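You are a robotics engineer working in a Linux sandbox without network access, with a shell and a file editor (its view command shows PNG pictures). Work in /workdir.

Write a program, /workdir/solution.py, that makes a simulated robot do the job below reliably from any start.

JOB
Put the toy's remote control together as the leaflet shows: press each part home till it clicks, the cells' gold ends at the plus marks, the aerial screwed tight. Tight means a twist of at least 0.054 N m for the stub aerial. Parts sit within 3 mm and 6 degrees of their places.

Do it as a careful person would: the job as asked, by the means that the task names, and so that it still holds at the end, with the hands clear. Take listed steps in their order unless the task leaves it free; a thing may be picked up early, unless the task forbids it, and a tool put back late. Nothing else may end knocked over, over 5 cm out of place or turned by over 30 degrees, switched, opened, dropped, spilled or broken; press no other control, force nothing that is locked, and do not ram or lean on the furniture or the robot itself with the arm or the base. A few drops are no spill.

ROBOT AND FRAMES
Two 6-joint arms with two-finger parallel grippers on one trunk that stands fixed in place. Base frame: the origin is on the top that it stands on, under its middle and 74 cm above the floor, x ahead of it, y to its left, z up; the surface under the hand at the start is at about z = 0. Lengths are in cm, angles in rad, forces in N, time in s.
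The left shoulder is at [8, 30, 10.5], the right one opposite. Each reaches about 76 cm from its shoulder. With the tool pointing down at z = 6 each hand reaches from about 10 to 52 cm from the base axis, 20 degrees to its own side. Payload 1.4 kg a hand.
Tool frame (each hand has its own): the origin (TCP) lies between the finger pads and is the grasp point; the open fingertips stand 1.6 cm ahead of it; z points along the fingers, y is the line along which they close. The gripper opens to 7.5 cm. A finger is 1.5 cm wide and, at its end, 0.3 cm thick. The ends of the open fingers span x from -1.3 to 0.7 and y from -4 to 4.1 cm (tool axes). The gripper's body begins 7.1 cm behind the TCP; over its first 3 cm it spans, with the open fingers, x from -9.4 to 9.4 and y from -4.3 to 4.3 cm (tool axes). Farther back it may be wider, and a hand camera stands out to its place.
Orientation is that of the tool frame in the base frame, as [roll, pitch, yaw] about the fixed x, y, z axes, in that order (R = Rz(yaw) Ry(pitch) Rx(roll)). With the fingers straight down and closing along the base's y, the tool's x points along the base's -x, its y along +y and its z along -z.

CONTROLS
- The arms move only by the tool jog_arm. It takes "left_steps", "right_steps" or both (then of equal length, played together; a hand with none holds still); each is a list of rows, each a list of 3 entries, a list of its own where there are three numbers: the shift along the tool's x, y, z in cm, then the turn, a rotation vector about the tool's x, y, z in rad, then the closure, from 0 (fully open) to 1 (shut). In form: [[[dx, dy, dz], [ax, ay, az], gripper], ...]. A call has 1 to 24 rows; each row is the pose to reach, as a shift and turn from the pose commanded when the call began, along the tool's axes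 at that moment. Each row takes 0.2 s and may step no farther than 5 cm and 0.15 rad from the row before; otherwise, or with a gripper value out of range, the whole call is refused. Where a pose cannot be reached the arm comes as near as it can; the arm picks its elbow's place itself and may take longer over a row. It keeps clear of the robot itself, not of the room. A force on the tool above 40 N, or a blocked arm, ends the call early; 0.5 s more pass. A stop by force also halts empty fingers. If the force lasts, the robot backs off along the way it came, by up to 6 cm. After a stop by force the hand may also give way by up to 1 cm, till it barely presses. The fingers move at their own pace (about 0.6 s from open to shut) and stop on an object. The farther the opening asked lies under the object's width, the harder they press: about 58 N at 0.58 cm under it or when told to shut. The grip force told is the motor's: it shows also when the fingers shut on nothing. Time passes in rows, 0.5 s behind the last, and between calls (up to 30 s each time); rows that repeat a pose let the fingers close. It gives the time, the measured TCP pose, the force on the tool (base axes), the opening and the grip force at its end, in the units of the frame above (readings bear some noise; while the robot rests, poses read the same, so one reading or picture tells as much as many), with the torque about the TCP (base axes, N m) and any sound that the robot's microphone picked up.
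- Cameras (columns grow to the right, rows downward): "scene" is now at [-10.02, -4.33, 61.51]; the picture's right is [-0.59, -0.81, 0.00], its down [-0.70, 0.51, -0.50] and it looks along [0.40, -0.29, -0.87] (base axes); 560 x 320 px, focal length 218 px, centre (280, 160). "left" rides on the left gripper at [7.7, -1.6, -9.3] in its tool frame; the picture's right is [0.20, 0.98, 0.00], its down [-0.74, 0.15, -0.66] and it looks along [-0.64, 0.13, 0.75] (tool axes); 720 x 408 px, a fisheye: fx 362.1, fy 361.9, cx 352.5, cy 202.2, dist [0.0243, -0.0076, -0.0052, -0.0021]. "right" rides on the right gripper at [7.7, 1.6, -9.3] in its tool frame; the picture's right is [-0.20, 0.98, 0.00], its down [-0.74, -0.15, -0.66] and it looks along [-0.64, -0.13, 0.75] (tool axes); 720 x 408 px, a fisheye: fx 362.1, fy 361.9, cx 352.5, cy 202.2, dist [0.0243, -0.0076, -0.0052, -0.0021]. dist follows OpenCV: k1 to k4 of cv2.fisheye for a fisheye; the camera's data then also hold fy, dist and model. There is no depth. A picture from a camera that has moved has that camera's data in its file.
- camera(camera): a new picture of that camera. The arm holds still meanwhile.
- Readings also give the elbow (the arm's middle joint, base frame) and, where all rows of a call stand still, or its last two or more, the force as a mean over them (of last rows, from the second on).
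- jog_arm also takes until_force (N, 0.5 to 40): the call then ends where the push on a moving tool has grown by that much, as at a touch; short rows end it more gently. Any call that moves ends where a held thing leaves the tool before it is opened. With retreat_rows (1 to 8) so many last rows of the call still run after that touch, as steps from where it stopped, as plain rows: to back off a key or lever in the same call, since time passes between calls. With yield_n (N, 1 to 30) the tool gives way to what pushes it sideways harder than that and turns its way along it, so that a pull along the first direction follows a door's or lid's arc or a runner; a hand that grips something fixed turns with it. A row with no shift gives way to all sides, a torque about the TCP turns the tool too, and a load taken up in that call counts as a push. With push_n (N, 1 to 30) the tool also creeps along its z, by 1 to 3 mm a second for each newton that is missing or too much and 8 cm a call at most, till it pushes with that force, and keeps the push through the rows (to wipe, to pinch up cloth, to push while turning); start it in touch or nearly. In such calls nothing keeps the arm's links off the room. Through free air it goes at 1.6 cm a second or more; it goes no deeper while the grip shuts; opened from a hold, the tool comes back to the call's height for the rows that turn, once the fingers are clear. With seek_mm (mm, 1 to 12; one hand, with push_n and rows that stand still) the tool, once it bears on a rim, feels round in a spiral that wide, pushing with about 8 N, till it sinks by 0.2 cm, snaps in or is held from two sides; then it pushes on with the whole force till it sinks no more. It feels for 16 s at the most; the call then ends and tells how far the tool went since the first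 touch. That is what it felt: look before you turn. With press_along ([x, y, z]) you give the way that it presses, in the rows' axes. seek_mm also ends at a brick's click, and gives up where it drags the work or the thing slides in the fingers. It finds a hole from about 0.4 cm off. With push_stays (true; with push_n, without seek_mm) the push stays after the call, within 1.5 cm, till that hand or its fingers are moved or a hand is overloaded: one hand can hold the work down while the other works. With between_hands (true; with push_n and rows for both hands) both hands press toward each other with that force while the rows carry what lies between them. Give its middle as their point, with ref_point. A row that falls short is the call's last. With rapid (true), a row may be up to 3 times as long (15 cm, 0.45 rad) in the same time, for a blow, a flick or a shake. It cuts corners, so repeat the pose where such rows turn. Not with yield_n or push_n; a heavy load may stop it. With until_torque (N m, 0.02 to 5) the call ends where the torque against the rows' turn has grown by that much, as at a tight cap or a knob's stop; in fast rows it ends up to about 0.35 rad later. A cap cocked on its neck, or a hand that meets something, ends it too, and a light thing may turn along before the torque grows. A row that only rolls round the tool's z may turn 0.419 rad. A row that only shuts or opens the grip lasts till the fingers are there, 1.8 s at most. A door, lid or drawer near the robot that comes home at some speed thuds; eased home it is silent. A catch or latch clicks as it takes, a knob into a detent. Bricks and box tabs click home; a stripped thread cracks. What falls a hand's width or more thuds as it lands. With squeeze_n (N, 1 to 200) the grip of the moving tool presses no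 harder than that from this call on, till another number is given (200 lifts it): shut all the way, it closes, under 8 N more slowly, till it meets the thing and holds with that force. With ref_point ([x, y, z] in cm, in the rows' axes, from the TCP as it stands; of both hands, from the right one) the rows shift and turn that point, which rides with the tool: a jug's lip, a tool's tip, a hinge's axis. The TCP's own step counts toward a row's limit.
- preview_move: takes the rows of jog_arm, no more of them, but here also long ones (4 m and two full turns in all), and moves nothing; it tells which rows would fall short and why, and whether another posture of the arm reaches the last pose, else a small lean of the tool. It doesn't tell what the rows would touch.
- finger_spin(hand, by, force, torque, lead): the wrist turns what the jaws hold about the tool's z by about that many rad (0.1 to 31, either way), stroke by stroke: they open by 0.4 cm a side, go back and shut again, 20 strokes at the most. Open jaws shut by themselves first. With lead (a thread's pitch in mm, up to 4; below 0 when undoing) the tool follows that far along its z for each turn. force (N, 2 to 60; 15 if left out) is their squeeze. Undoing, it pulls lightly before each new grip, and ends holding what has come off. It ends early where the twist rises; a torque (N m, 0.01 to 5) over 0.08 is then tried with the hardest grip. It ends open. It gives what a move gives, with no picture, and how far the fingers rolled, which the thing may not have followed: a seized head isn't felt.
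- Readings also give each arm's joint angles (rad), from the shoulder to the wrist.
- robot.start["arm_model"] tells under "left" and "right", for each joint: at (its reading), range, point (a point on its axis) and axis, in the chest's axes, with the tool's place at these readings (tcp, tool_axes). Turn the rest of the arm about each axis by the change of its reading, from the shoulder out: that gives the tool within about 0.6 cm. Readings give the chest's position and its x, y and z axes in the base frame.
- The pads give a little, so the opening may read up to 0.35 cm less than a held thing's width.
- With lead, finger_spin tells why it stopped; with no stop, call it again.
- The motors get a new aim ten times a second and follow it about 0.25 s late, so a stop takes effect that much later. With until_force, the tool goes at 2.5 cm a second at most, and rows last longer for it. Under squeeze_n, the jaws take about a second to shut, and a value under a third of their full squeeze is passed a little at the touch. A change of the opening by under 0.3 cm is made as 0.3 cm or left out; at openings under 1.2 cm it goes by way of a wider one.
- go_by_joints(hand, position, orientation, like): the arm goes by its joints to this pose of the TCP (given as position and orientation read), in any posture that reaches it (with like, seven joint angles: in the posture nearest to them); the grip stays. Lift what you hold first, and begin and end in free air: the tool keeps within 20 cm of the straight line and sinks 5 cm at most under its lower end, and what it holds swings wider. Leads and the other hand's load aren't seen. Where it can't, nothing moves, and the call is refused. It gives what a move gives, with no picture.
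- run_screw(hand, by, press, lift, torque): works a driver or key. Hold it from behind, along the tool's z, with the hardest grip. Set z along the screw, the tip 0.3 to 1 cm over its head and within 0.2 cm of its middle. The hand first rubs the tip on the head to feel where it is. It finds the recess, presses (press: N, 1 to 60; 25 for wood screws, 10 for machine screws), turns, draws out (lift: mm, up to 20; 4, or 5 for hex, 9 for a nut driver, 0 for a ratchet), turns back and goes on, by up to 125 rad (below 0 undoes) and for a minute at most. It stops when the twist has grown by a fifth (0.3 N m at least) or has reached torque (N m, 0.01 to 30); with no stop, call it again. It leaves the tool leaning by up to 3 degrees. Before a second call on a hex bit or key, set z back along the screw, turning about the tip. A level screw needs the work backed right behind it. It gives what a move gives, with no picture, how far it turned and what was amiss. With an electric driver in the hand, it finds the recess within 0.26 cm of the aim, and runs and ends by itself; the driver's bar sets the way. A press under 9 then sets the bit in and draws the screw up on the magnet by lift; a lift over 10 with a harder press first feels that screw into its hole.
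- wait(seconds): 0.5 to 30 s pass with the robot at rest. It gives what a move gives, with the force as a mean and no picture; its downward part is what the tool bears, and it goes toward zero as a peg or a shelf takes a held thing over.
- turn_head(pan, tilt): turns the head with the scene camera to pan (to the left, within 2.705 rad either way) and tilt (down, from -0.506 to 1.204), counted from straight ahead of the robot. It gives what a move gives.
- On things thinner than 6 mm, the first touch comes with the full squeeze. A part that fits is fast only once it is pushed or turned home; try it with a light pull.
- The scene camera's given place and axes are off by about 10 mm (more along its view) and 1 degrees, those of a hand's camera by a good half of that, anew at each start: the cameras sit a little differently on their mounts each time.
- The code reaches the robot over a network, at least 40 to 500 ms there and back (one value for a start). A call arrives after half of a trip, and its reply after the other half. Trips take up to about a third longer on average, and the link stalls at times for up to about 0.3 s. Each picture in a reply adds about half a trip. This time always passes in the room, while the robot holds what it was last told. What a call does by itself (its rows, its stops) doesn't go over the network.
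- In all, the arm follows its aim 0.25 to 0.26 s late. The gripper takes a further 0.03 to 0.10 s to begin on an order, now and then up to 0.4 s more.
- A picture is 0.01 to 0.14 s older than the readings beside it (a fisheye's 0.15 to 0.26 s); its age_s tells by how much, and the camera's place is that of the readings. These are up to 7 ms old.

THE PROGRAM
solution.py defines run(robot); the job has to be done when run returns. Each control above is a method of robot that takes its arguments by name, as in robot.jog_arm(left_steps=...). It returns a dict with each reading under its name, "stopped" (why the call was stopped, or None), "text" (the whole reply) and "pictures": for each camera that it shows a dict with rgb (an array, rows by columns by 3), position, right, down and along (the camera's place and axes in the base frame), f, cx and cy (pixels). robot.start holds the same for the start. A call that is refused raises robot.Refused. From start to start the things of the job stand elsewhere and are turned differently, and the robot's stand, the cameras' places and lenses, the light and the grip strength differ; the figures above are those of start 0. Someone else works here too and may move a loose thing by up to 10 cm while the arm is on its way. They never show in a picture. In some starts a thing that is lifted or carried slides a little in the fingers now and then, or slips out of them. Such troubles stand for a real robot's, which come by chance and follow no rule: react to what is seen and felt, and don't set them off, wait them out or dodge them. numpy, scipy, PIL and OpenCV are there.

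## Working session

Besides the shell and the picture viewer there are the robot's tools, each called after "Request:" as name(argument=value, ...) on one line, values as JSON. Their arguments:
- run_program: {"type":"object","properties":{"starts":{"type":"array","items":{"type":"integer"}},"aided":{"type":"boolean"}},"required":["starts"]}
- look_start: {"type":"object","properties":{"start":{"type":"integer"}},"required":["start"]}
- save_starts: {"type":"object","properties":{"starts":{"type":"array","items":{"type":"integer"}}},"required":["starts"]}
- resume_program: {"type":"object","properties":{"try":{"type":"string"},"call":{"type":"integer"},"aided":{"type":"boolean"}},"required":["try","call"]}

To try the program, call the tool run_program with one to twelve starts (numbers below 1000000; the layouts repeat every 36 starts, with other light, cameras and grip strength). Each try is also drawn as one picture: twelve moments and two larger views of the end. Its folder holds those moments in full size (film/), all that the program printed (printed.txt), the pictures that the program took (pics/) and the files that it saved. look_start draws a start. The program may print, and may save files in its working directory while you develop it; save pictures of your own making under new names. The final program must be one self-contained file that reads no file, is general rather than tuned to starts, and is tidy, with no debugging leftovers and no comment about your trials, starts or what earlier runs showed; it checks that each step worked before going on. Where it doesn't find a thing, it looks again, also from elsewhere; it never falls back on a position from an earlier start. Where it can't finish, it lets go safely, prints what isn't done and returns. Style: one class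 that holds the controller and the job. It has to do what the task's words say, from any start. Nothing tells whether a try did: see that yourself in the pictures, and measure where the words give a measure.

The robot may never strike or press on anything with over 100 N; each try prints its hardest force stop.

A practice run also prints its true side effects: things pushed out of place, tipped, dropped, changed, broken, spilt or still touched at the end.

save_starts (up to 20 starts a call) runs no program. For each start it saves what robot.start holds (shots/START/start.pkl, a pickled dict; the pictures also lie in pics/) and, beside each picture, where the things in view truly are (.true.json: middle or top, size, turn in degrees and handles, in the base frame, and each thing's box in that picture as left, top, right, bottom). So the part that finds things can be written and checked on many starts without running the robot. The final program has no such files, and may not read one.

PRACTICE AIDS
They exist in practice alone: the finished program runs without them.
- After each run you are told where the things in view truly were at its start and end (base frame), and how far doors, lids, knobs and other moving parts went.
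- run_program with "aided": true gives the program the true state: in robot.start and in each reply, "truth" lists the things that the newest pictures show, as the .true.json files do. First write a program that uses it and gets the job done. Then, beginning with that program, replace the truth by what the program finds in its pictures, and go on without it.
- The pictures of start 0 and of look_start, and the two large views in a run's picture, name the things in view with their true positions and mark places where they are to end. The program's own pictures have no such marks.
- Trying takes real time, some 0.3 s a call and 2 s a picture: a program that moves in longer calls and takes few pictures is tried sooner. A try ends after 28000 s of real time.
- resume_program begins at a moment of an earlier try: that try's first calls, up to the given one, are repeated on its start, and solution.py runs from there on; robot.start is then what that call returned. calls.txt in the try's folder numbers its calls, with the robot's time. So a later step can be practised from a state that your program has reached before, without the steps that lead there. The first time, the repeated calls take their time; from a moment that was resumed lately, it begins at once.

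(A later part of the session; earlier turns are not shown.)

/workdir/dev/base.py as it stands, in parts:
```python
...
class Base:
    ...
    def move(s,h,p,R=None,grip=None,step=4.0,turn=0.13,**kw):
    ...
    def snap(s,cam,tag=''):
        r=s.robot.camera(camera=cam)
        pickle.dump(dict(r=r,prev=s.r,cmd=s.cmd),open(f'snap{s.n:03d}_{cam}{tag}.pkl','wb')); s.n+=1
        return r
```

View /workdir/runs/004_start0/film.png

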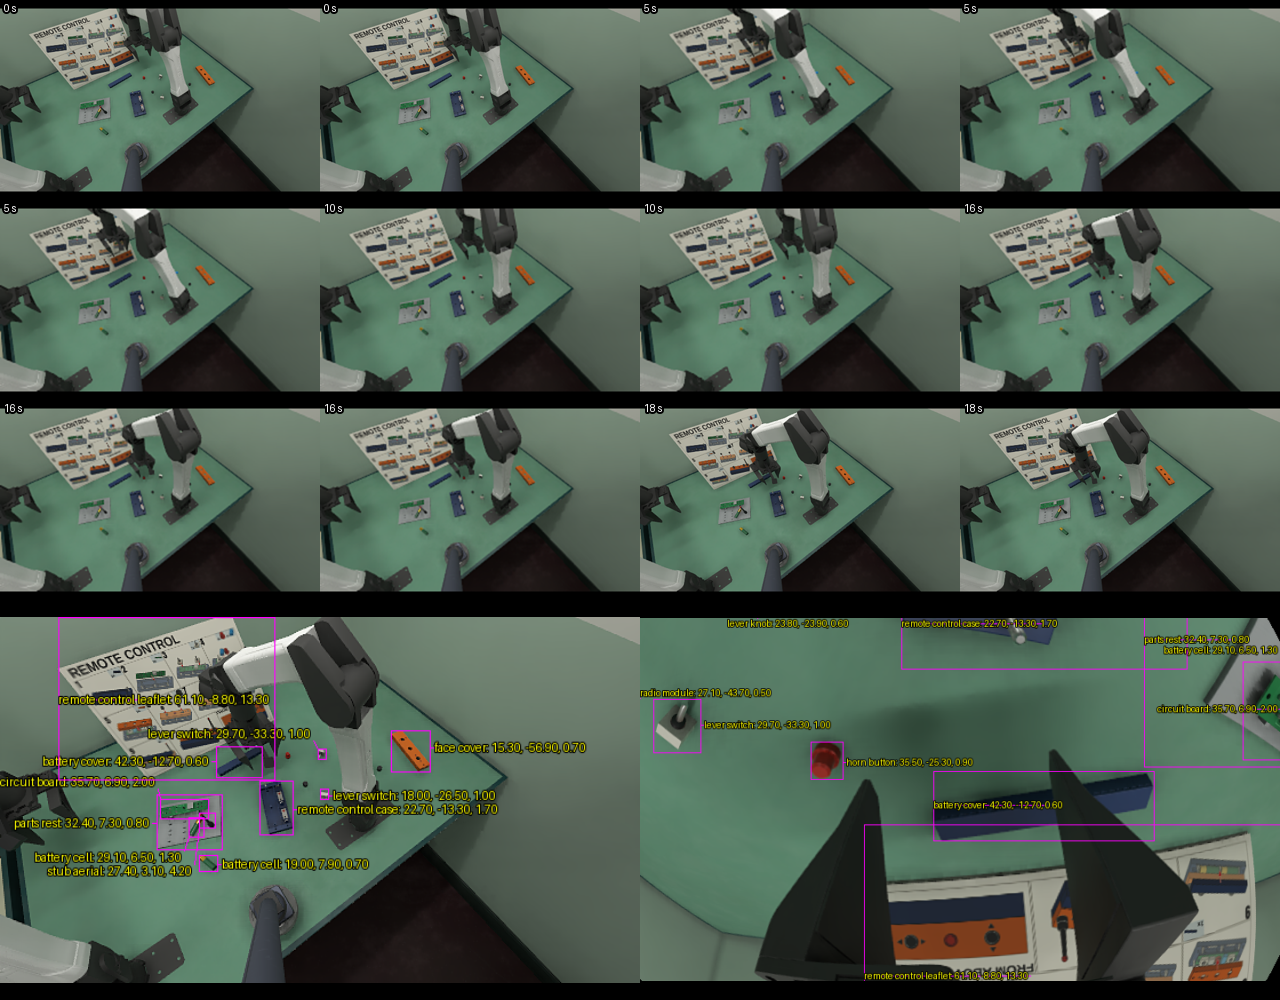

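```bash
cd /workdir; cat > dev/kin.py <<'EOF'
import numpy as np, pickle
from scipy.spatial.transform import Rotation as Rot
def rv(v): return Rot.from_rotvec(np.asarray(v,float)).as_matrix()
def vr(R): return Rot.from_matrix(R).as_rotvec()
def rod(a,t):
    K=np.array([[0,-a[2],a[1]],[a[2],0,-a[0]],[-a[1],a[0],0]])
    return np.eye(3)+np.sin(t)*K+(1-np.cos(t))*K@K
class Arm:
    IDX=[0,1,3,4,5,6]
    def __init__(s,m,chest):
        I=s.IDX
        s.q0=np.array(m['at'])[I]; s.lim=np.array(m['range'])[I]
        s.pt=np.array(m['point'])[I]+chest; a=np.array(m['axis'])[I]; s.ax=a/np.linalg.norm(a,axis=1)[:,None]
        s.p0=np.array(m['tcp'])+chest; U,_,V=np.linalg.svd(np.array(m['tool_axes']).T); s.R0=U@V
    def fk(s,q,full=False):
        R=np.eye(3); t=np.zeros(3); P=[];A=[]
        for i in range(6):
            P.append(R@s.pt[i]+t); A.append(R@s.ax[i])
            Q=rod(s.ax[i],q[i]-s.q0[i])
            t=t+R@(s.pt[i]-Q@s.pt[i]); R=R@Q
        p=R@s.p0+t
        if full: return p,R@s.R0,np.array(P),np.array(A)
        return p,R@s.R0
    def ik(s,p,R,q,it=40):
        q=np.array(q,float)
        for _ in range(it):
            pc,Rc,P,A=s.fk(q,True)
            e=np.r_[p-pc,20*vr(R@Rc.T)]
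            if e@e<1e-5: break
            J=np.vstack([np.cross(A,pc-P).T,20*A.T])
            d=np.linalg.solve(J.T@J+0.05*np.eye(6),J.T@e)
            d*=min(1,0.5/np.abs(d).max())
            q=np.clip(q+d,s.lim[:,0],s.lim[:,1])
        return q,np.linalg.norm(e)
if __name__=='__main__':
    d=pickle.load(open('shots/0/start.pkl','rb'))
    A=Arm(d['arm_model']['right'],np.array(d['chest position']))
    import glob
    for f in sorted(glob.glob('runs/004_start0/snap*pkl')):
        r=pickle.load(open(f,'rb'))['prev']
        q=np.array(r['right_joint angles'])[A.IDX]
        p,R=A.fk(q)
        print(np.round(p-r['right_position'],2),np.round(vr(R@Rot.from_euler('xyz',r['right_orientation']).as_matrix().T),3))
    q=np.array([0,0,np.pi/2,0,np.pi/2,0]); p,R,P,Ax=A.fk(q,True); print(p.round(3),R.round(3),P.round(3),Ax.round(3),sep='\n')
    DOWN=np.diag([-1.,1,-1])
    for pit in (-0.6,-0.3,0,0.15,0.3,0.5,0.7):
        print('pitch (fingers lean back +)',pit)
        for z in (1,4,8,12,16,20,25,30):
            ok=[]
            q=A.q0
            for r in range(0,75,1):
                q2,e=A.ik(np.array([6+r,-30,z]),rv([0,pit,0])@DOWN,A.q0)
                if e<0.05: ok.append(r)
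            print('  z',z,(ok[0],ok[-1],len(ok)) if ok else None)
EOF
python3 dev/kin.py
```

```text
[-0.02  0.06 -0.05] [0.    0.002 0.002]
[-0.01 -0.03  0.04] [-0.    -0.001 -0.001]
[-0.01  0.03 -0.01] [ 0.001 -0.001 -0.   ]
[0.02 0.01 0.04] [ 0.002 -0.001  0.   ]
[-0.01 -0.02 -0.04] [-0.001  0.001 -0.001]
[-0.   -0.04 -0.  ] [0.001 0.001 0.001]
[-0.01  0.01 -0.01] [-0.001 -0.001 -0.   ]
[ 0.04  0.01 -0.  ] [ 0.    -0.001  0.001]
[ 0.   -0.03 -0.01] [ 0.001 -0.     0.   ]
[ 0.04 -0.01  0.03] [ 0.    -0.001  0.001]
[ 0.04 -0.01  0.01] [-0.    -0.     0.001]
[ 0.01  0.01 -0.03] [-0.001  0.001  0.001]
[ 56.539 -29.99   38.494]
[[-0. -0.  1.]
 [-0.  1.  0.]
 [-1. -0. -0.]]
[[  6.01  -29.99    6.41 ]
 [  8.01  -29.983  10.5  ]
 [  8.012 -29.987  36.904]
 [ 32.511 -29.985  42.9  ]
 [ 39.912 -29.988  46.851]
 [ 43.436 -29.987  42.899]]
[[ 0.  0.  1.]
 [-0.  1.  0.]
 [-0.  1.  0.]
 [-0.  1. -0.]
 [-0. -0. -1.]
 [ 1.  0. -0.]]
pitch (fingers lean back +) -0.6
  z 1 (8, 62, 55)
  z 4 (6, 61, 56)
  z 8 (4, 59, 56)
  z 12 (4, 57, 54)
  z 16 (5, 55, 51)
  z 20 (7, 52, 46)
  z 25 (11, 48, 38)
  z 30 (18, 41, 24)
pitch (fingers lean back +) -0.3
  z 1 (1, 54, 54)
  z 4 (2, 53, 52)
  z 8 (3, 51, 49)
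  z 12 (5, 49, 45)
  z 16 (8, 46, 39)
  z 20 (12, 42, 31)
  z 25 None
  z 30 None
pitch (fingers lean back +) 0
  z 1 (0, 46, 47)
  z 4 (0, 45, 46)
  z 8 (2, 43, 42)
  z 12 (6, 39, 34)
  z 16 (13, 32, 20)
  z 20 None
  z 25 None
  z 30 None
pitch (fingers lean back +) 0.15
  z 1 (0, 42, 43)
  z 4 (0, 40, 41)
  z 8 (2, 37, 36)
  z 12 (7, 31, 25)
  z 16 None
  z 20 None
  z 25 None
  z 30 None
pitch (fingers lean back +) 0.3
  z 1 (0, 37, 38)
  z 4 (0, 35, 36)
  z 8 (1, 31, 31)
  z 12 (9, 22, 14)
  z 16 None
  z 20 None
  z 25 None
  z 30 None
pitch (fingers lean back +) 0.5
  z 1 (0, 31, 32)
  z 4 (0, 28, 29)
  z 8 (0, 22, 23)
  z 12 None
  z 16 None
  z 20 None
  z 25 None
  z 30 None
pitch (fingers lean back +) 0.7
  z 1 (0, 24, 25)
  z 4 (0, 21, 22)
  z 8 (0, 13, 14)
  z 12 None
  z 16 None
  z 20 None
  z 25 None
  z 30 None
```

```bash
cd /workdir; python3 - <<'EOF'
import sys; sys.path.insert(0,'dev')
from kin import *
d=pickle.load(open('shots/0/start.pkl','rb'))
A=Arm(d['arm_model']['right'],np.array(d['chest position']))
DOWN=np.diag([-1.,1,-1])
def unit(v): return np.array(v)/np.linalg.norm(v)
C=np.array([7.7,1.6,-9.3])
bot=np.array([51.5,-8.8,0]); up=unit([13.4,0,26.5])
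R=rv([0,-0.85,0])@DOWN
al=R@np.array([-0.64,-0.13,0.75]); dn=R@np.array([-0.74,-0.15,-0.66])
look=unit(al-0.25*dn)
for v in (20,12.5,5.5):
  for u in (-14,-4.5,4.5,14):
    tgt=bot+up*v+np.array([0,u,0]); cam=tgt-look*19; p=cam-R@C
    print(v,u,p.round(1),A.ik(p,R,A.q0)[1].round(2), ((p-bot)@np.array([-up[2],0,up[0]])).round(1))
EOF
```

```text
20 -14 [ 54.3 -22.7  22.3] 0.0 7.6
20 -4.5 [ 54.3 -13.2  22.3] 0.0 7.6
20 4.5 [54.3 -4.2 22.3] 0.0 7.6
20 14 [54.3  5.3 22.3] 3.97 7.6
12.5 -14 [ 50.9 -22.7  15.7] 0.0 7.6
12.5 -4.5 [ 50.9 -13.2  15.7] 0.0 7.6
12.5 4.5 [50.9 -4.2 15.7] 0.0 7.6
12.5 14 [50.9  5.3 15.7] 0.0 7.6
5.5 -14 [ 47.8 -22.7   9.4] 0.0 7.6
5.5 -4.5 [ 47.8 -13.2   9.4] 0.0 7.6
5.5 4.5 [47.8 -4.2  9.4] 0.0 7.6
5.5 14 [47.8  5.3  9.4] 0.0 7.6
```

```bash
cd /workdir; cat dev/base.py > solution.py; cat >> solution.py <<'EOF'

def run(robot):
    b=Base(robot)
    h='right'
    C=np.array([7.7,1.6,-9.3])
    bot=np.array([51.5,-8.8,0]); up=unit([13.4,0,26.5]); nrm=np.array([-up[2],0,up[0]])
    R=rv([0,-0.85,0])@DOWN
    al=R@np.array([-0.64,-0.13,0.75]); dn=R@np.array([-0.74,-0.15,-0.66])
    look=unit(al-0.25*dn)
    b.move(h,[42,-28,13],R)
    for v in (5.5,12.5,20):
        for u in ((-14,-6,2,10) if v!=12.5 else (11,3,-6,-14)):
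            tgt=bot+up*v+np.array([0,u,0])
            cam=tgt-look*17
            p=cam-R@C
            b.move(h,p,R)
            r=b.snap(h)
    b.move(h,[42,-8,20],R)
    b.snap(h)
EOF
```

```text
(no output)
```

Request:
run_program(starts=[0], aided=true)

```text
start 0: the program ran to its end; ended at 20 s after 27 calls; force stops 0; side effects: none; picture: runs/005_start0/film.png
truly, at the start (base frame, cm): remote control case middle [22.7, -13.3, 1.7], turned -19.0 degrees; horn button middle [35.5, -25.3, 0.9], turned -48.0 degrees; battery cell middle [19.0, 7.9, 0.7], turned 19.0 degrees; battery cell middle [29.1, 6.5, 1.3], turned -52.0 degrees; circuit board middle [35.7, 6.9, 2.0], turned -113.0 degrees; lever switch middle [18.0, -26.5, 1.0], turned 47.0 degrees; lever switch middle [29.7, -33.3, 1.0], turned -152.0 degrees; radio module middle [27.1, -43.7, 0.5], turned -19.0 degrees; face cover middle [15.3, -56.9, 0.7], turned 169.0 degrees; lever knob middle [23.8, -23.9, 0.6], turned 22.0 degrees; stub aerial middle [27.4, 3.1, 4.2], turned -113.0 degrees; battery cover middle [42.3, -12.7, 0.6], turned 93.0 degrees; parts rest middle [32.4, 7.3, 0.8], turned -113.0 degrees; remote control leaflet middle [61.1, -8.8, 13.3], turned -91.0 degrees; core pin holder middle [31.0, 61.5, 1.0], turned -90.0 degrees
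truly, at the end (base frame, cm): remote control case middle [22.7, -13.3, 1.7], turned -19.0 degrees; battery cell middle [19.0, 7.9, 0.7], turned 19.0 degrees; battery cell middle [29.1, 6.5, 1.3], turned -52.0 degrees; circuit board middle [35.7, 6.9, 2.0], turned -113.0 degrees; lever switch middle [18.0, -26.5, 1.0], turned 47.0 degrees; lever switch middle [29.7, -33.3, 1.0], turned -152.0 degrees; radio module middle [27.1, -43.7, 0.5], turned -19.0 degrees; face cover middle [15.3, -56.9, 0.7], turned 169.0 degrees; stub aerial middle [27.4, 3.1, 4.2], turned -113.0 degrees; battery cover middle [42.3, -12.7, 0.6], turned 93.0 degrees; remote control leaflet middle [61.1, -8.8, 13.3], turned -91.0 degrees; parts rest middle [32.4, 7.3, 0.8], turned -113.0 degrees; core pin holder middle [31.0, 61.5, 1.0], turned -90.0 degrees
right cmd [ 42. -28.  13.] err [ 0.04  0.   -0.01] [0.06 0.29 0.16] F [2.6, 0.1, 1.0] t 2.0 pics []
right cmd [ 49.69 -22.87   8.9 ] err [-0.22 -0.07 -0.01] [-0.02 -0.    0.3 ] F [-2.6, -1.1, -0.1] t 3.3 pics []
right cmd [ 49.69 -14.87   8.9 ] err [ 0.08 -0.01  0.14] [ 0.06 -0.17  0.27] F [0.3, 0.2, 1.0] t 4.8 pics []
right cmd [49.69 -6.87  8.9 ] err [-0.06 -0.03 -0.01] [ 0.14 -0.11  0.25] F [-1.8, -2.6, -0.4] t 6.1 pics []
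right cmd [49.69  1.13  8.9 ] err [ 0.   -0.1   0.03] [ 0.25 -0.11  0.31] F [-1.6, -2.2, -0.6] t 7.4 pics []
right cmd [52.84  2.13 15.14] err [-0.03  0.04  0.25] [ 0.28 -0.4   0.01] F [-2.1, -1.8, -1.4] t 8.7 pics []
right cmd [52.84 -5.87 15.14] err [ 0.16  0.12 -0.33] [-0.21  0.11 -0.15] F [3.1, 2.5, 1.0] t 10.0 pics []
right cmd [ 52.84 -14.87  15.14] err [ 0.14 -0.13 -0.45] [-0.21  0.4  -0.03] F [3.1, 1.1, 1.5] t 11.5 pics []
right cmd [ 52.84 -22.87  15.14] err [ 0.08  0.08 -0.37] [-0.14  0.4  -0.06] F [0.8, 0.4, 1.0] t 13.0 pics []
right cmd [ 56.23 -22.87  21.84] err [-0.01  0.12  0.08] [-0.06 -0.17 -0.05] F [-2.9, -1.0, -1.9] t 14.3 pics []
right cmd [ 56.23 -14.87  21.84] err [0.09 0.01 0.18] [ 0.06 -0.11  0.39] F [-3.1, -1.6, -2.5] t 15.8 pics []
right cmd [56.23 -6.87 21.84] err [ 0.22  0.02 -0.11] [0.01 0.17 0.34] F [-3.2, -1.7, -1.7] t 17.1 pics []
right cmd [56.23  1.13 21.84] err [ 0.26 -4.89  1.06] [ 1.09 -1.61  0.28] F [-1.2, -0.5, -0.5] t 18.3 pics []
right cmd [42. -8. 20.] err [-0.27 -5.12 -0.24] [-0.6   1.08  0.23] F [1.3, 1.1, 2.1] t 20.2 pics []
```

```bash
cd /workdir; cat > dev/leaf.py <<'EOF'
import pickle,glob,cv2,numpy as np,sys
fs=sorted(glob.glob(sys.argv[1]+'/snap*pkl'))
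ims=[pickle.load(open(f,'rb'))['r']['pictures']['right']['rgb'][::-1,::-1,::-1] for f in fs]
for k in range(0,len(ims),4):
    g=ims[k:k+4]
    while len(g)<4: g.append(g[0]*0)
    cv2.imwrite(f'pics/leaf{k//4}.png',np.vstack([np.hstack(g[:2]),np.hstack(g[2:])]))
EOF
python3 dev/leaf.py runs/005_start0
```

```text
(no output)
```

View /workdir/pics/leaf3.png

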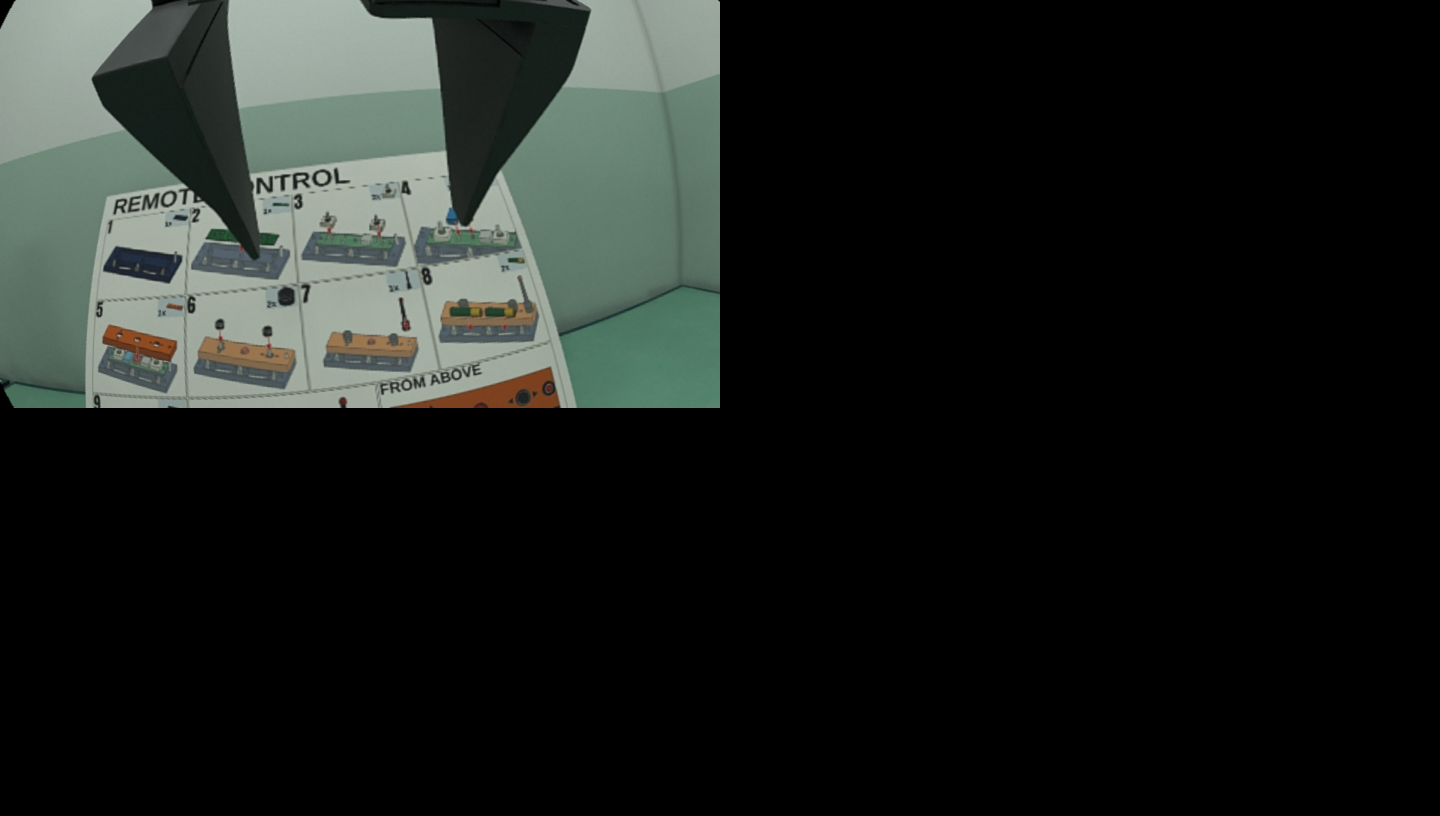

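View /workdir/pics/leaf2.png

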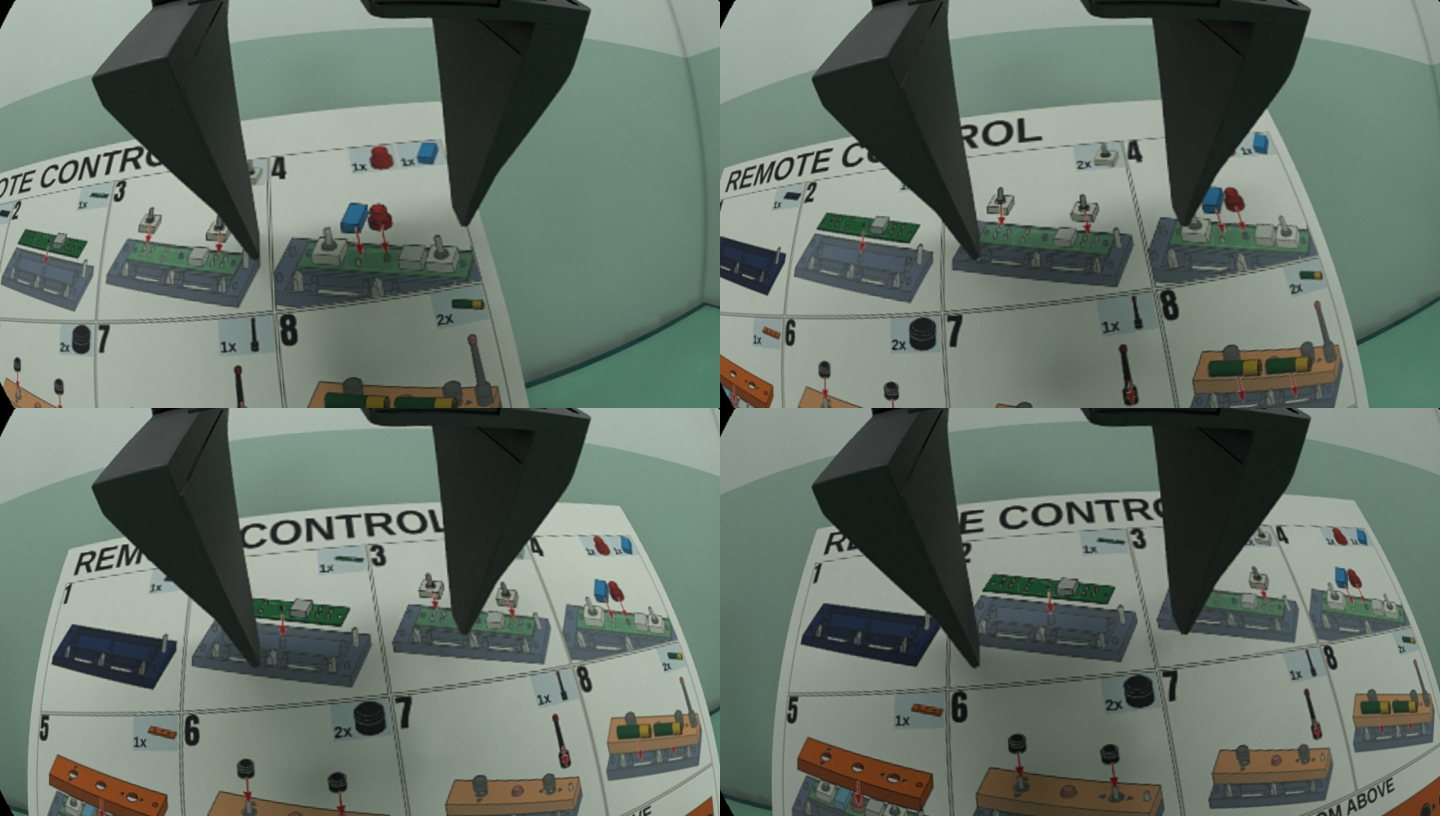

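View /workdir/pics/leaf1.png

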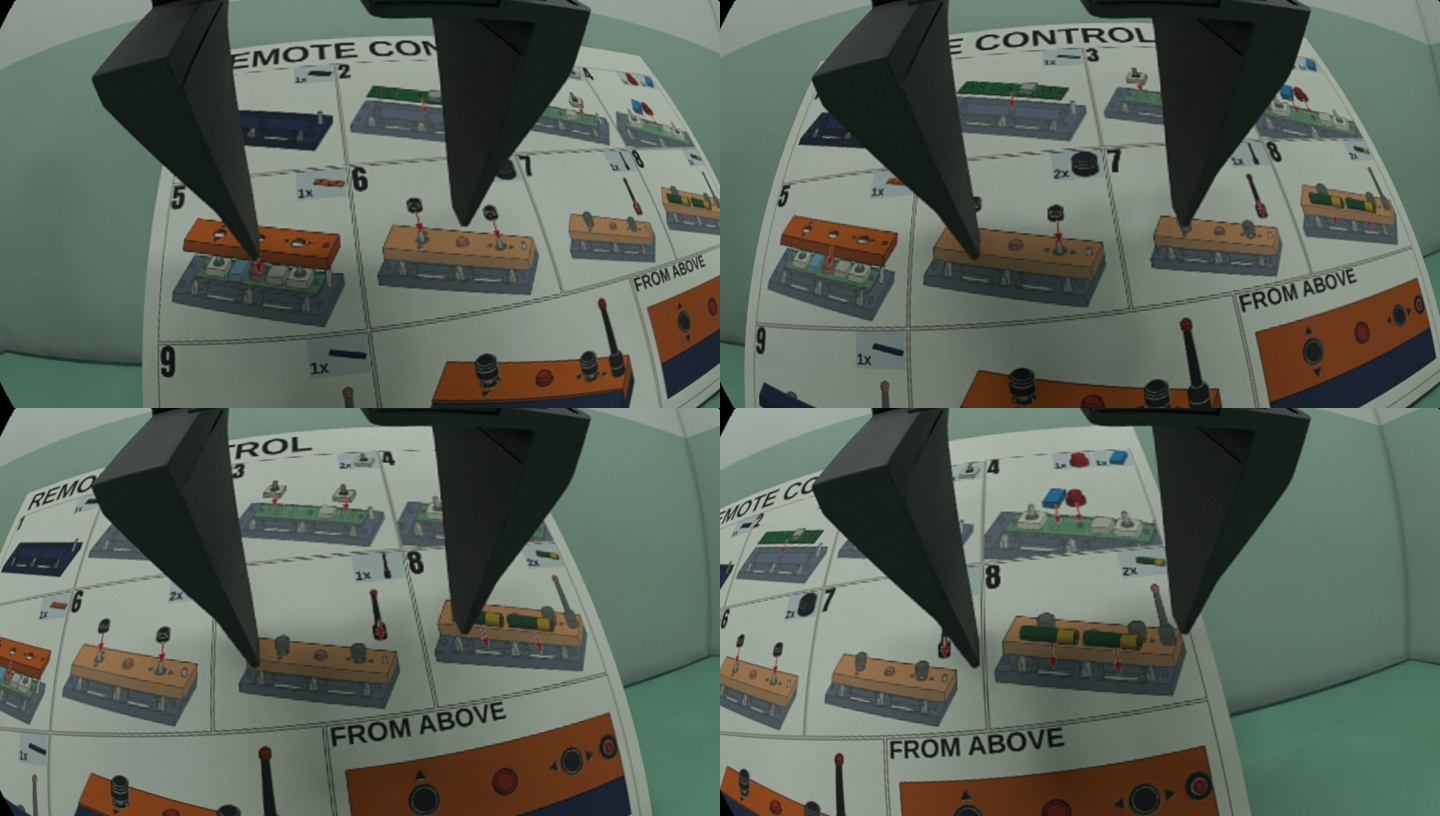

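View /workdir/pics/leaf0.png

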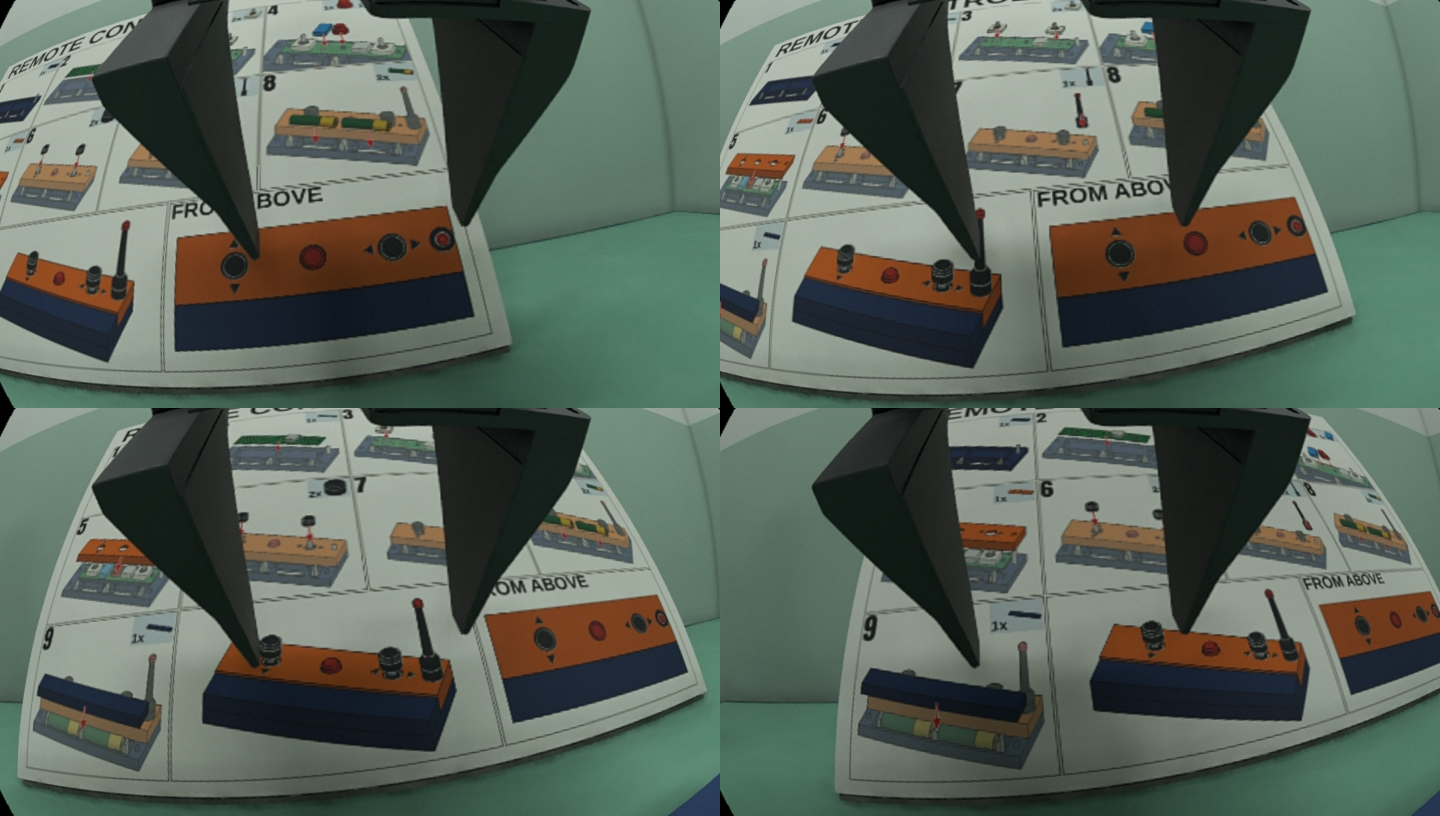

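```bash
cd /workdir; cat > dev/lay.py <<'EOF'
import json,numpy as np,cv2,pickle
def things(s):
    seen={}
    for c in ['scene','right','left']:
        for t in json.load(open(f'shots/{s}/pics/000_{c}.true.json'))['things']:
            seen[(t['name'],tuple(t['centre']))]=t
    return list(seen.values())
if __name__=='__main__':
  col={'remote control case':(160,40,20),'horn button':(0,0,255),'battery cell':(0,180,200),'circuit board':(0,150,0),'lever switch':(255,0,255),'radio module':(255,160,0),'face cover':(0,120,255),'lever knob':(0,0,0),'stub aerial':(0,0,120),'battery cover':(200,100,100),'parts rest':(150,150,150),'remote control leaflet':(200,200,200)}
  tiles=[];K=1.9
  for s in range(36):
    im=np.full((170,266,3),255,np.uint8)
    P=lambda x,y:(int(133-y*K),int(150-x*K))
    for y in (30,-30): cv2.circle(im,P(6,y),int(46*K),(220,220,220),1); cv2.circle(im,P(6,y),8,(90,90,90),-1)
    for t in things(s):
        if t['name'] not in col: print(s,t['name'],t['centre']) if t['name']!='core pin holder' else 0; continue
        a=np.radians(t['yaw']); c,sn=np.cos(a),np.sin(a); w,h=t['size'][0]/2,t['size'][1]/2
        pts=np.array([P(t['centre'][0]+c*u-sn*v,t['centre'][1]+sn*u+c*v) for u,v in((w,h),(-w,h),(-w,-h),(w,-h))])
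        if t['name'] in('parts rest','remote control leaflet'): cv2.polylines(im,[pts],True,col[t['name']],1)
        else: cv2.fillPoly(im,[pts],col[t['name']])
        if t['tilt']!=(90 if 'switch' in t['name'] else 0) and 'cell' not in t['name'] or (t['name']=='battery cell' and t['centre'][2]!=0.7) or ('switch' in t['name'] and t['centre'][2]!=1.0): print(s,t)
    cv2.putText(im,str(s),(3,14),0,0.5,(0,0,0)); cv2.rectangle(im,(0,0),(265,169),(0,0,0))
    tiles.append(im)
  cv2.imwrite('pics/layouts.png',np.vstack([np.hstack(tiles[i*6:i*6+6]) for i in range(6)]))
EOF
python3 dev/lay.py
```

```text
0 {'name': 'battery cell', 'centre': [29.1, 6.5, 1.3], 'size': [5.0, 1.4, 1.4], 'yaw': -52.0, 'tilt': 0, 'foot_top_z': [0.6, 2.0], 'box': [-2, -135, 70, -48]}
2 {'name': 'battery cell', 'centre': [17.1, 27.1, 1.1], 'size': [5.0, 1.4, 1.4], 'yaw': 45.0, 'tilt': 9, 'foot_top_z': [0.0, 2.2]}
8 {'name': 'battery cell', 'centre': [25.0, 32.7, 1.3], 'size': [5.0, 1.4, 1.4], 'yaw': 4.0, 'tilt': 124, 'foot_top_z': [0.3, 2.3], 'box': [423, -205, 528, -101]}
10 {'name': 'battery cell', 'centre': [37.2, 32.3, 1.3], 'size': [5.0, 1.4, 1.4], 'yaw': -25.0, 'tilt': 0, 'foot_top_z': [0.6, 2.0], 'box': [384, 15, 464, 94]}
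12 {'name': 'battery cell', 'centre': [27.4, 25.7, 1.0], 'size': [5.0, 1.4, 1.4], 'yaw': 61.0, 'tilt': 14, 'foot_top_z': [-0.2, 2.2], 'box': [274, -177, 381, -98]}
13 {'name': 'battery cell', 'centre': [29.9, 40.5, 1.3], 'size': [5.0, 1.4, 1.4], 'yaw': -31.0, 'tilt': 0, 'foot_top_z': [0.6, 2.0], 'box': [520, -72, 625, 28]}
14 {'name': 'battery cell', 'centre': [35.8, 19.4, 1.3], 'size': [5.0, 1.4, 1.4], 'yaw': 95.0, 'tilt': 11, 'foot_top_z': [0.5, 2.1], 'box': [129, -31, 232, 25]}
15 {'name': 'battery cell', 'centre': [23.1, 22.2, 1.3], 'size': [5.0, 1.4, 1.4], 'yaw': -119.0, 'tilt': 6, 'foot_top_z': [0.5, 2.1], 'box': [285, -209, 353, -179]}
20 {'name': 'battery cell', 'centre': [22.1, 13.4, 1.3], 'size': [5.0, 1.4, 1.4], 'yaw': 172.0, 'tilt': 11, 'foot_top_z': [0.5, 2.1]}
22 {'name': 'battery cell', 'centre': [21.1, 8.5, 1.0], 'size': [5.0, 1.4, 1.4], 'yaw': -14.0, 'tilt': 8, 'foot_top_z': [0.0, 2.0]}
24 {'name': 'battery cell', 'centre': [13.3, -10.9, 1.3], 'size': [5.0, 1.4, 1.4], 'yaw': 86.0, 'tilt': 11, 'foot_top_z': [0.5, 2.1]}
24 mould leaflet [52.4, 72.0, 13.3]
26 {'name': 'battery cell', 'centre': [27.6, -3.8, 1.3], 'size': [5.0, 1.4, 1.4], 'yaw': -28.0, 'tilt': 0, 'foot_top_z': [0.6, 2.0]}
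26 mould leaflet [52.4, 72.0, 13.3]
30 {'name': 'battery cell', 'centre': [9.4, 13.1, 1.1], 'size': [5.0, 1.4, 1.4], 'yaw': 27.0, 'tilt': 16, 'foot_top_z': [-0.2, 2.3]}
31 {'name': 'battery cell', 'centre': [36.1, -1.1, 1.3], 'size': [5.0, 1.4, 1.4], 'yaw': -1.0, 'tilt': 0, 'foot_top_z': [0.6, 2.0], 'box': [-40, -13, -2, 56]}
31 mould leaflet [52.4, 72.0, 13.3]
33 {'name': 'battery cell', 'centre': [30.2, 19.2, 1.3], 'size': [5.0, 1.4, 1.4], 'yaw': -14.0, 'tilt': 0, 'foot_top_z': [0.6, 2.0], 'box': [130, -144, 199, -37]}
```

View /workdir/pics/layouts.png

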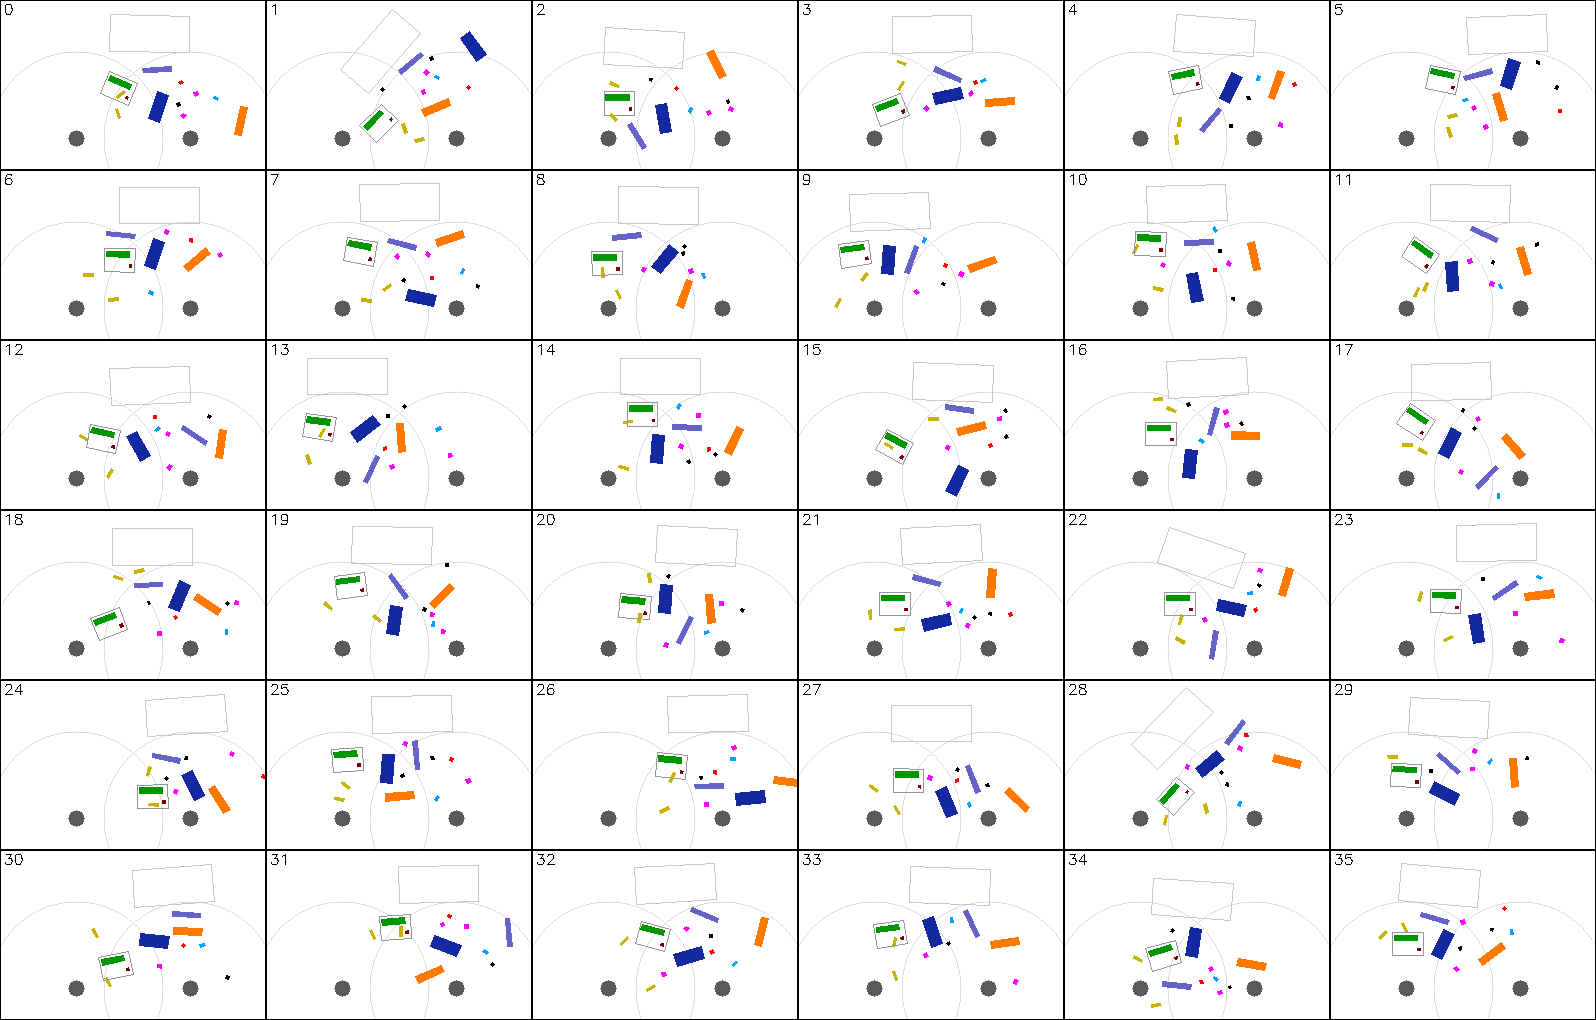

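```bash
cd /workdir; cat > dev/base.py <<'EOF'
import numpy as np, cv2, pickle, time
from scipy.spatial.transform import Rotation as Rot

def rv(v): return Rot.from_rotvec(np.asarray(v,float)).as_matrix()
def vr(R): return Rot.from_matrix(R).as_rotvec()
def unit(v):
    v=np.asarray(v,float); return v/np.linalg.norm(v)
def Rz(a): return rv([0,0,a])
def Ry(a): return rv([0,a,0])
def Rx(a): return rv([a,0,0])
DOWN=np.diag([-1.,1,-1])
def rod(a,t):
    K=np.array([[0,-a[2],a[1]],[a[2],0,-a[0]],[-a[1],a[0],0]])
    return np.eye(3)+np.sin(t)*K+(1-np.cos(t))*K@K
class Arm:
    IDX=[0,1,3,4,5,6]
    def __init__(s,m,chest):
        I=s.IDX
        s.q0=np.array(m['at'])[I]; s.lim=np.array(m['range'])[I]+[0.02,-0.02]
        s.pt=np.array(m['point'])[I]+chest; a=np.array(m['axis'])[I]; s.ax=a/np.linalg.norm(a,axis=1)[:,None]
        s.p0=np.array(m['tcp'])+chest; U,_,V=np.linalg.svd(np.array(m['tool_axes']).T); s.R0=U@V
    def fk(s,q,full=False):
        R=np.eye(3); t=np.zeros(3); P=[];A=[]
        for i in range(6):
            P.append(R@s.pt[i]+t); A.append(R@s.ax[i])
            Q=rod(s.ax[i],q[i]-s.q0[i])
            t=t+R@(s.pt[i]-Q@s.pt[i]); R=R@Q
        p=R@s.p0+t
        if full: return p,R@s.R0,np.array(P),np.array(A)
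        return p,R@s.R0
    def ik(s,p,R,q=None,it=40):
        if q is None:
            q=np.array([np.arctan2(p[1]-s.pt[0,1],p[0]-s.pt[0,0])*s.ax[0,2],0.2,1.6,1.0,1.57,0])
            w=vr(s.fk(q)[1].T@R); _,Rc,_,A=s.fk(q,True)
            q[5]=np.clip(w[2]*(A[5]@Rc[:,2]),-2,2)
        q=np.array(q,float)
        for _ in range(it):
            pc,Rc,P,A=s.fk(q,True)
            e=np.r_[p-pc,20*vr(R@Rc.T)]
            if e@e<1e-5: break
            J=np.vstack([np.cross(A,pc-P).T,20*A.T])
            d=np.linalg.solve(J.T@J+0.05*np.eye(6),J.T@e)
            d*=min(1,0.5/np.abs(d).max())
            q=np.clip(q+d,s.lim[:,0],s.lim[:,1])
        return q,np.linalg.norm(e)
CAM={'right':np.array([7.7,1.6,-9.3]),'left':np.array([7.7,-1.6,-9.3])}
class Base:
    def __init__(s,robot):
        s.robot=robot; s.r=robot.start
        s.arm={h:Arm(s.r['arm_model'][h],np.array([0,0,10.5])) for h in CAM}
        s.cmd={h:s.pose(h) for h in CAM}
        s.grip={'left':0.,'right':0.}
        s.n=0
    def pose(s,h):
        return np.array(s.r[h+'_position'],float), Rot.from_euler('xyz',s.r[h+'_orientation']).as_matrix()
    def q(s,h): return np.array(s.r[h+'_joint angles'])[Arm.IDX]
    def play(s,h,poses,quiet=False,**kw):
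        for k in range(0,len(poses),24):
            pc,Rc=s.cmd[h]
            rows=[[(Rc.T@(p-pc)).tolist(),vr(Rc.T@R).tolist(),float(s.grip[h])] for p,R in poses[k:k+24]]
            s.r=s.robot.jog_arm(**{h+'_steps':rows},**kw)
            s.cmd[h]=poses[k:k+24][-1]
            extra=[l for l in s.r['text'].split('\n') if not l.startswith(('t:','left_','right_','chest','head','left joints','right joints'))]
            if extra: print('  !!',s.r['stopped'],extra)
            if s.r['stopped'] or 'out of reach' in s.r['text']:
                s.cmd[h]=s.pose(h); break
        pm,Rm=s.pose(h); p,R=poses[-1]
        if not quiet: print(h,'cmd',np.round(p,2),'err',np.round(pm-p,2),np.round(np.degrees(vr(Rm@R.T)),2),'F',s.r[h+'_ft_force'],'open',s.r[h+'_opening'],'t',s.r['t'])
        return s.r
    def move(s,h,p,R=None,grip=None,step=4.0,turn=0.13,hold=0,**kw):
        p0,R0=s.cmd[h]
        p=np.asarray(p,float); R=R0 if R is None else R
        if grip is not None: s.grip[h]=grip
        w=vr(R0.T@R)
        n=max(1,int(np.ceil(max(np.linalg.norm(p-p0)/step,np.linalg.norm(w)/turn))))
        return s.play(h,[(p0+(p-p0)*i/n,R0@rv(w*i/n)) for i in range(1,n+1)]+[(p,R)]*hold,**kw)
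    def jmove(s,h,p,R,**kw):
        A=s.arm[h]; q1,e=A.ik(p,R)
        if e>0.05: print('unreachable',p); return None
        q0=A.ik(*s.cmd[h],s.q(h))[0]
        n=1
        while True:
            P=[s.cmd[h]]+[A.fk(q0+(q1-q0)*i/n) for i in range(1,n+1)]
            if all(np.linalg.norm(a[0]-b[0])<4.5 and np.linalg.norm(vr(a[1].T@b[1]))<0.14 for a,b in zip(P,P[1:])): break
            n+=1
        return s.play(h,P[1:],**kw)
    def snap(s,cam,tag=''):
        r=s.robot.camera(camera=cam)
        pickle.dump(dict(r=r,prev=s.r,cmd=s.cmd),open(f'snap{s.n:03d}_{cam}{tag}.pkl','wb')); s.n+=1
        return r
    def view_pose(s,h,tgt,az,pitch,dist,up=0.25):
        sg=1 if h=='right' else -1
        R=Rz(az)@Ry(pitch)@DOWN
        look=R@unit(np.array([-0.64,-0.13*sg,0.75])-up*np.array([-0.74,-0.15*sg,-0.66]))
        return np.asarray(tgt)-look*dist-R@CAM[h],R
    def view(s,h,tgt,az,pitch,zmin,tag,up=0.25,safe=10):
        for dist in np.arange(8,25,0.5):
            p,R=s.view_pose(h,tgt,az,pitch,dist,up)
            if p[2]>zmin: break
        hi=np.array([p[0],p[1],max(p[2],safe)])
        if s.arm[h].ik(p,R)[1]>0.05 or s.arm[h].ik(hi,R)[1]>0.05: print('skip',tag,az,pitch); return
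        pc,Rc=s.cmd[h]
        if pc[2]<safe-0.1: s.move(h,[pc[0],pc[1],safe],quiet=True)
        s.jmove(h,hi,R,quiet=True); s.move(h,p,hold=1)
        s.snap(h,'_'+tag)
EOF
cat dev/base.py > solution.py; cat >> solution.py <<'EOF'

def run(robot):
    b=Base(robot)
    h='right'
    case=np.array([22.7,-13.3,1.0]); y=np.radians(-19)
    ex=np.array([np.cos(y),np.sin(y),0])
    for az,pit,zm in ((y+np.pi/2,0.35,5.5),(y+np.pi/2,-0.3,5.5),(y-np.pi/2+0.9,0,5.5),(y,0.3,5.5),(y+np.pi-0.2,0,5.5),(y+np.pi/2,-0.6,5.5)):
        b.view(h,case,az,pit,zm,'case',safe=8)
    for u in (-4,4):
        b.view(h,case+u*ex,y+np.pi/2,0.35,4.0,'case',safe=8,up=0.35)
        b.view(h,case+u*ex,y+np.pi/2,-0.4,3.5,'case',safe=8,up=0.35)
    for name,t in (('switch',[29.7,-33.3,1.0]),('button',[35.5,-25.3,.9]),('module',[27.1,-43.7,.5]),('knob',[23.8,-23.9,0.6]),('face',[15.3,-56.9,0.7])):
        a0=np.arctan2(t[1]+30,t[0]-6)
        for az,pit in ((a0,0.3),(a0+1.5,-0.4),(a0-1.5,-0.4),(a0,-0.6)):
            b.view(h,t,az,pit,3.2,name,safe=7,up=0.3)
    b.view(h,[42.3,-12.7,0.6],0.2,0.0,3.2,'bcover',safe=7)
    b.view(h,[42.3,-12.7,0.6],0.2,-0.5,3.2,'bcover',safe=7)
    b.move(h,[30,-30,10],DOWN)
    h='left'
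    for az,pit,zm in ((-0.4,0.2,9),(-0.4,-0.4,9),(-1.9,0,9.5),(0.9,0,9.5)):
        b.view(h,[32.4,7.3,1],az,pit,zm,'rest',safe=11)
    for az,pit,zm in ((-0.4,0.2,4.5),(-0.4,-0.3,4.5)):
        b.view(h,[35.7,9,2],az,pit,zm,'board',safe=11,up=0.0)
    b.view(h,[19,7.9,0.7],-1.2,0.3,3.5,'cell',safe=11)
    b.view(h,[19,7.9,0.7],-0.3,-0.4,3.5,'cell',safe=11)
EOF
```

```text
(no output)
```

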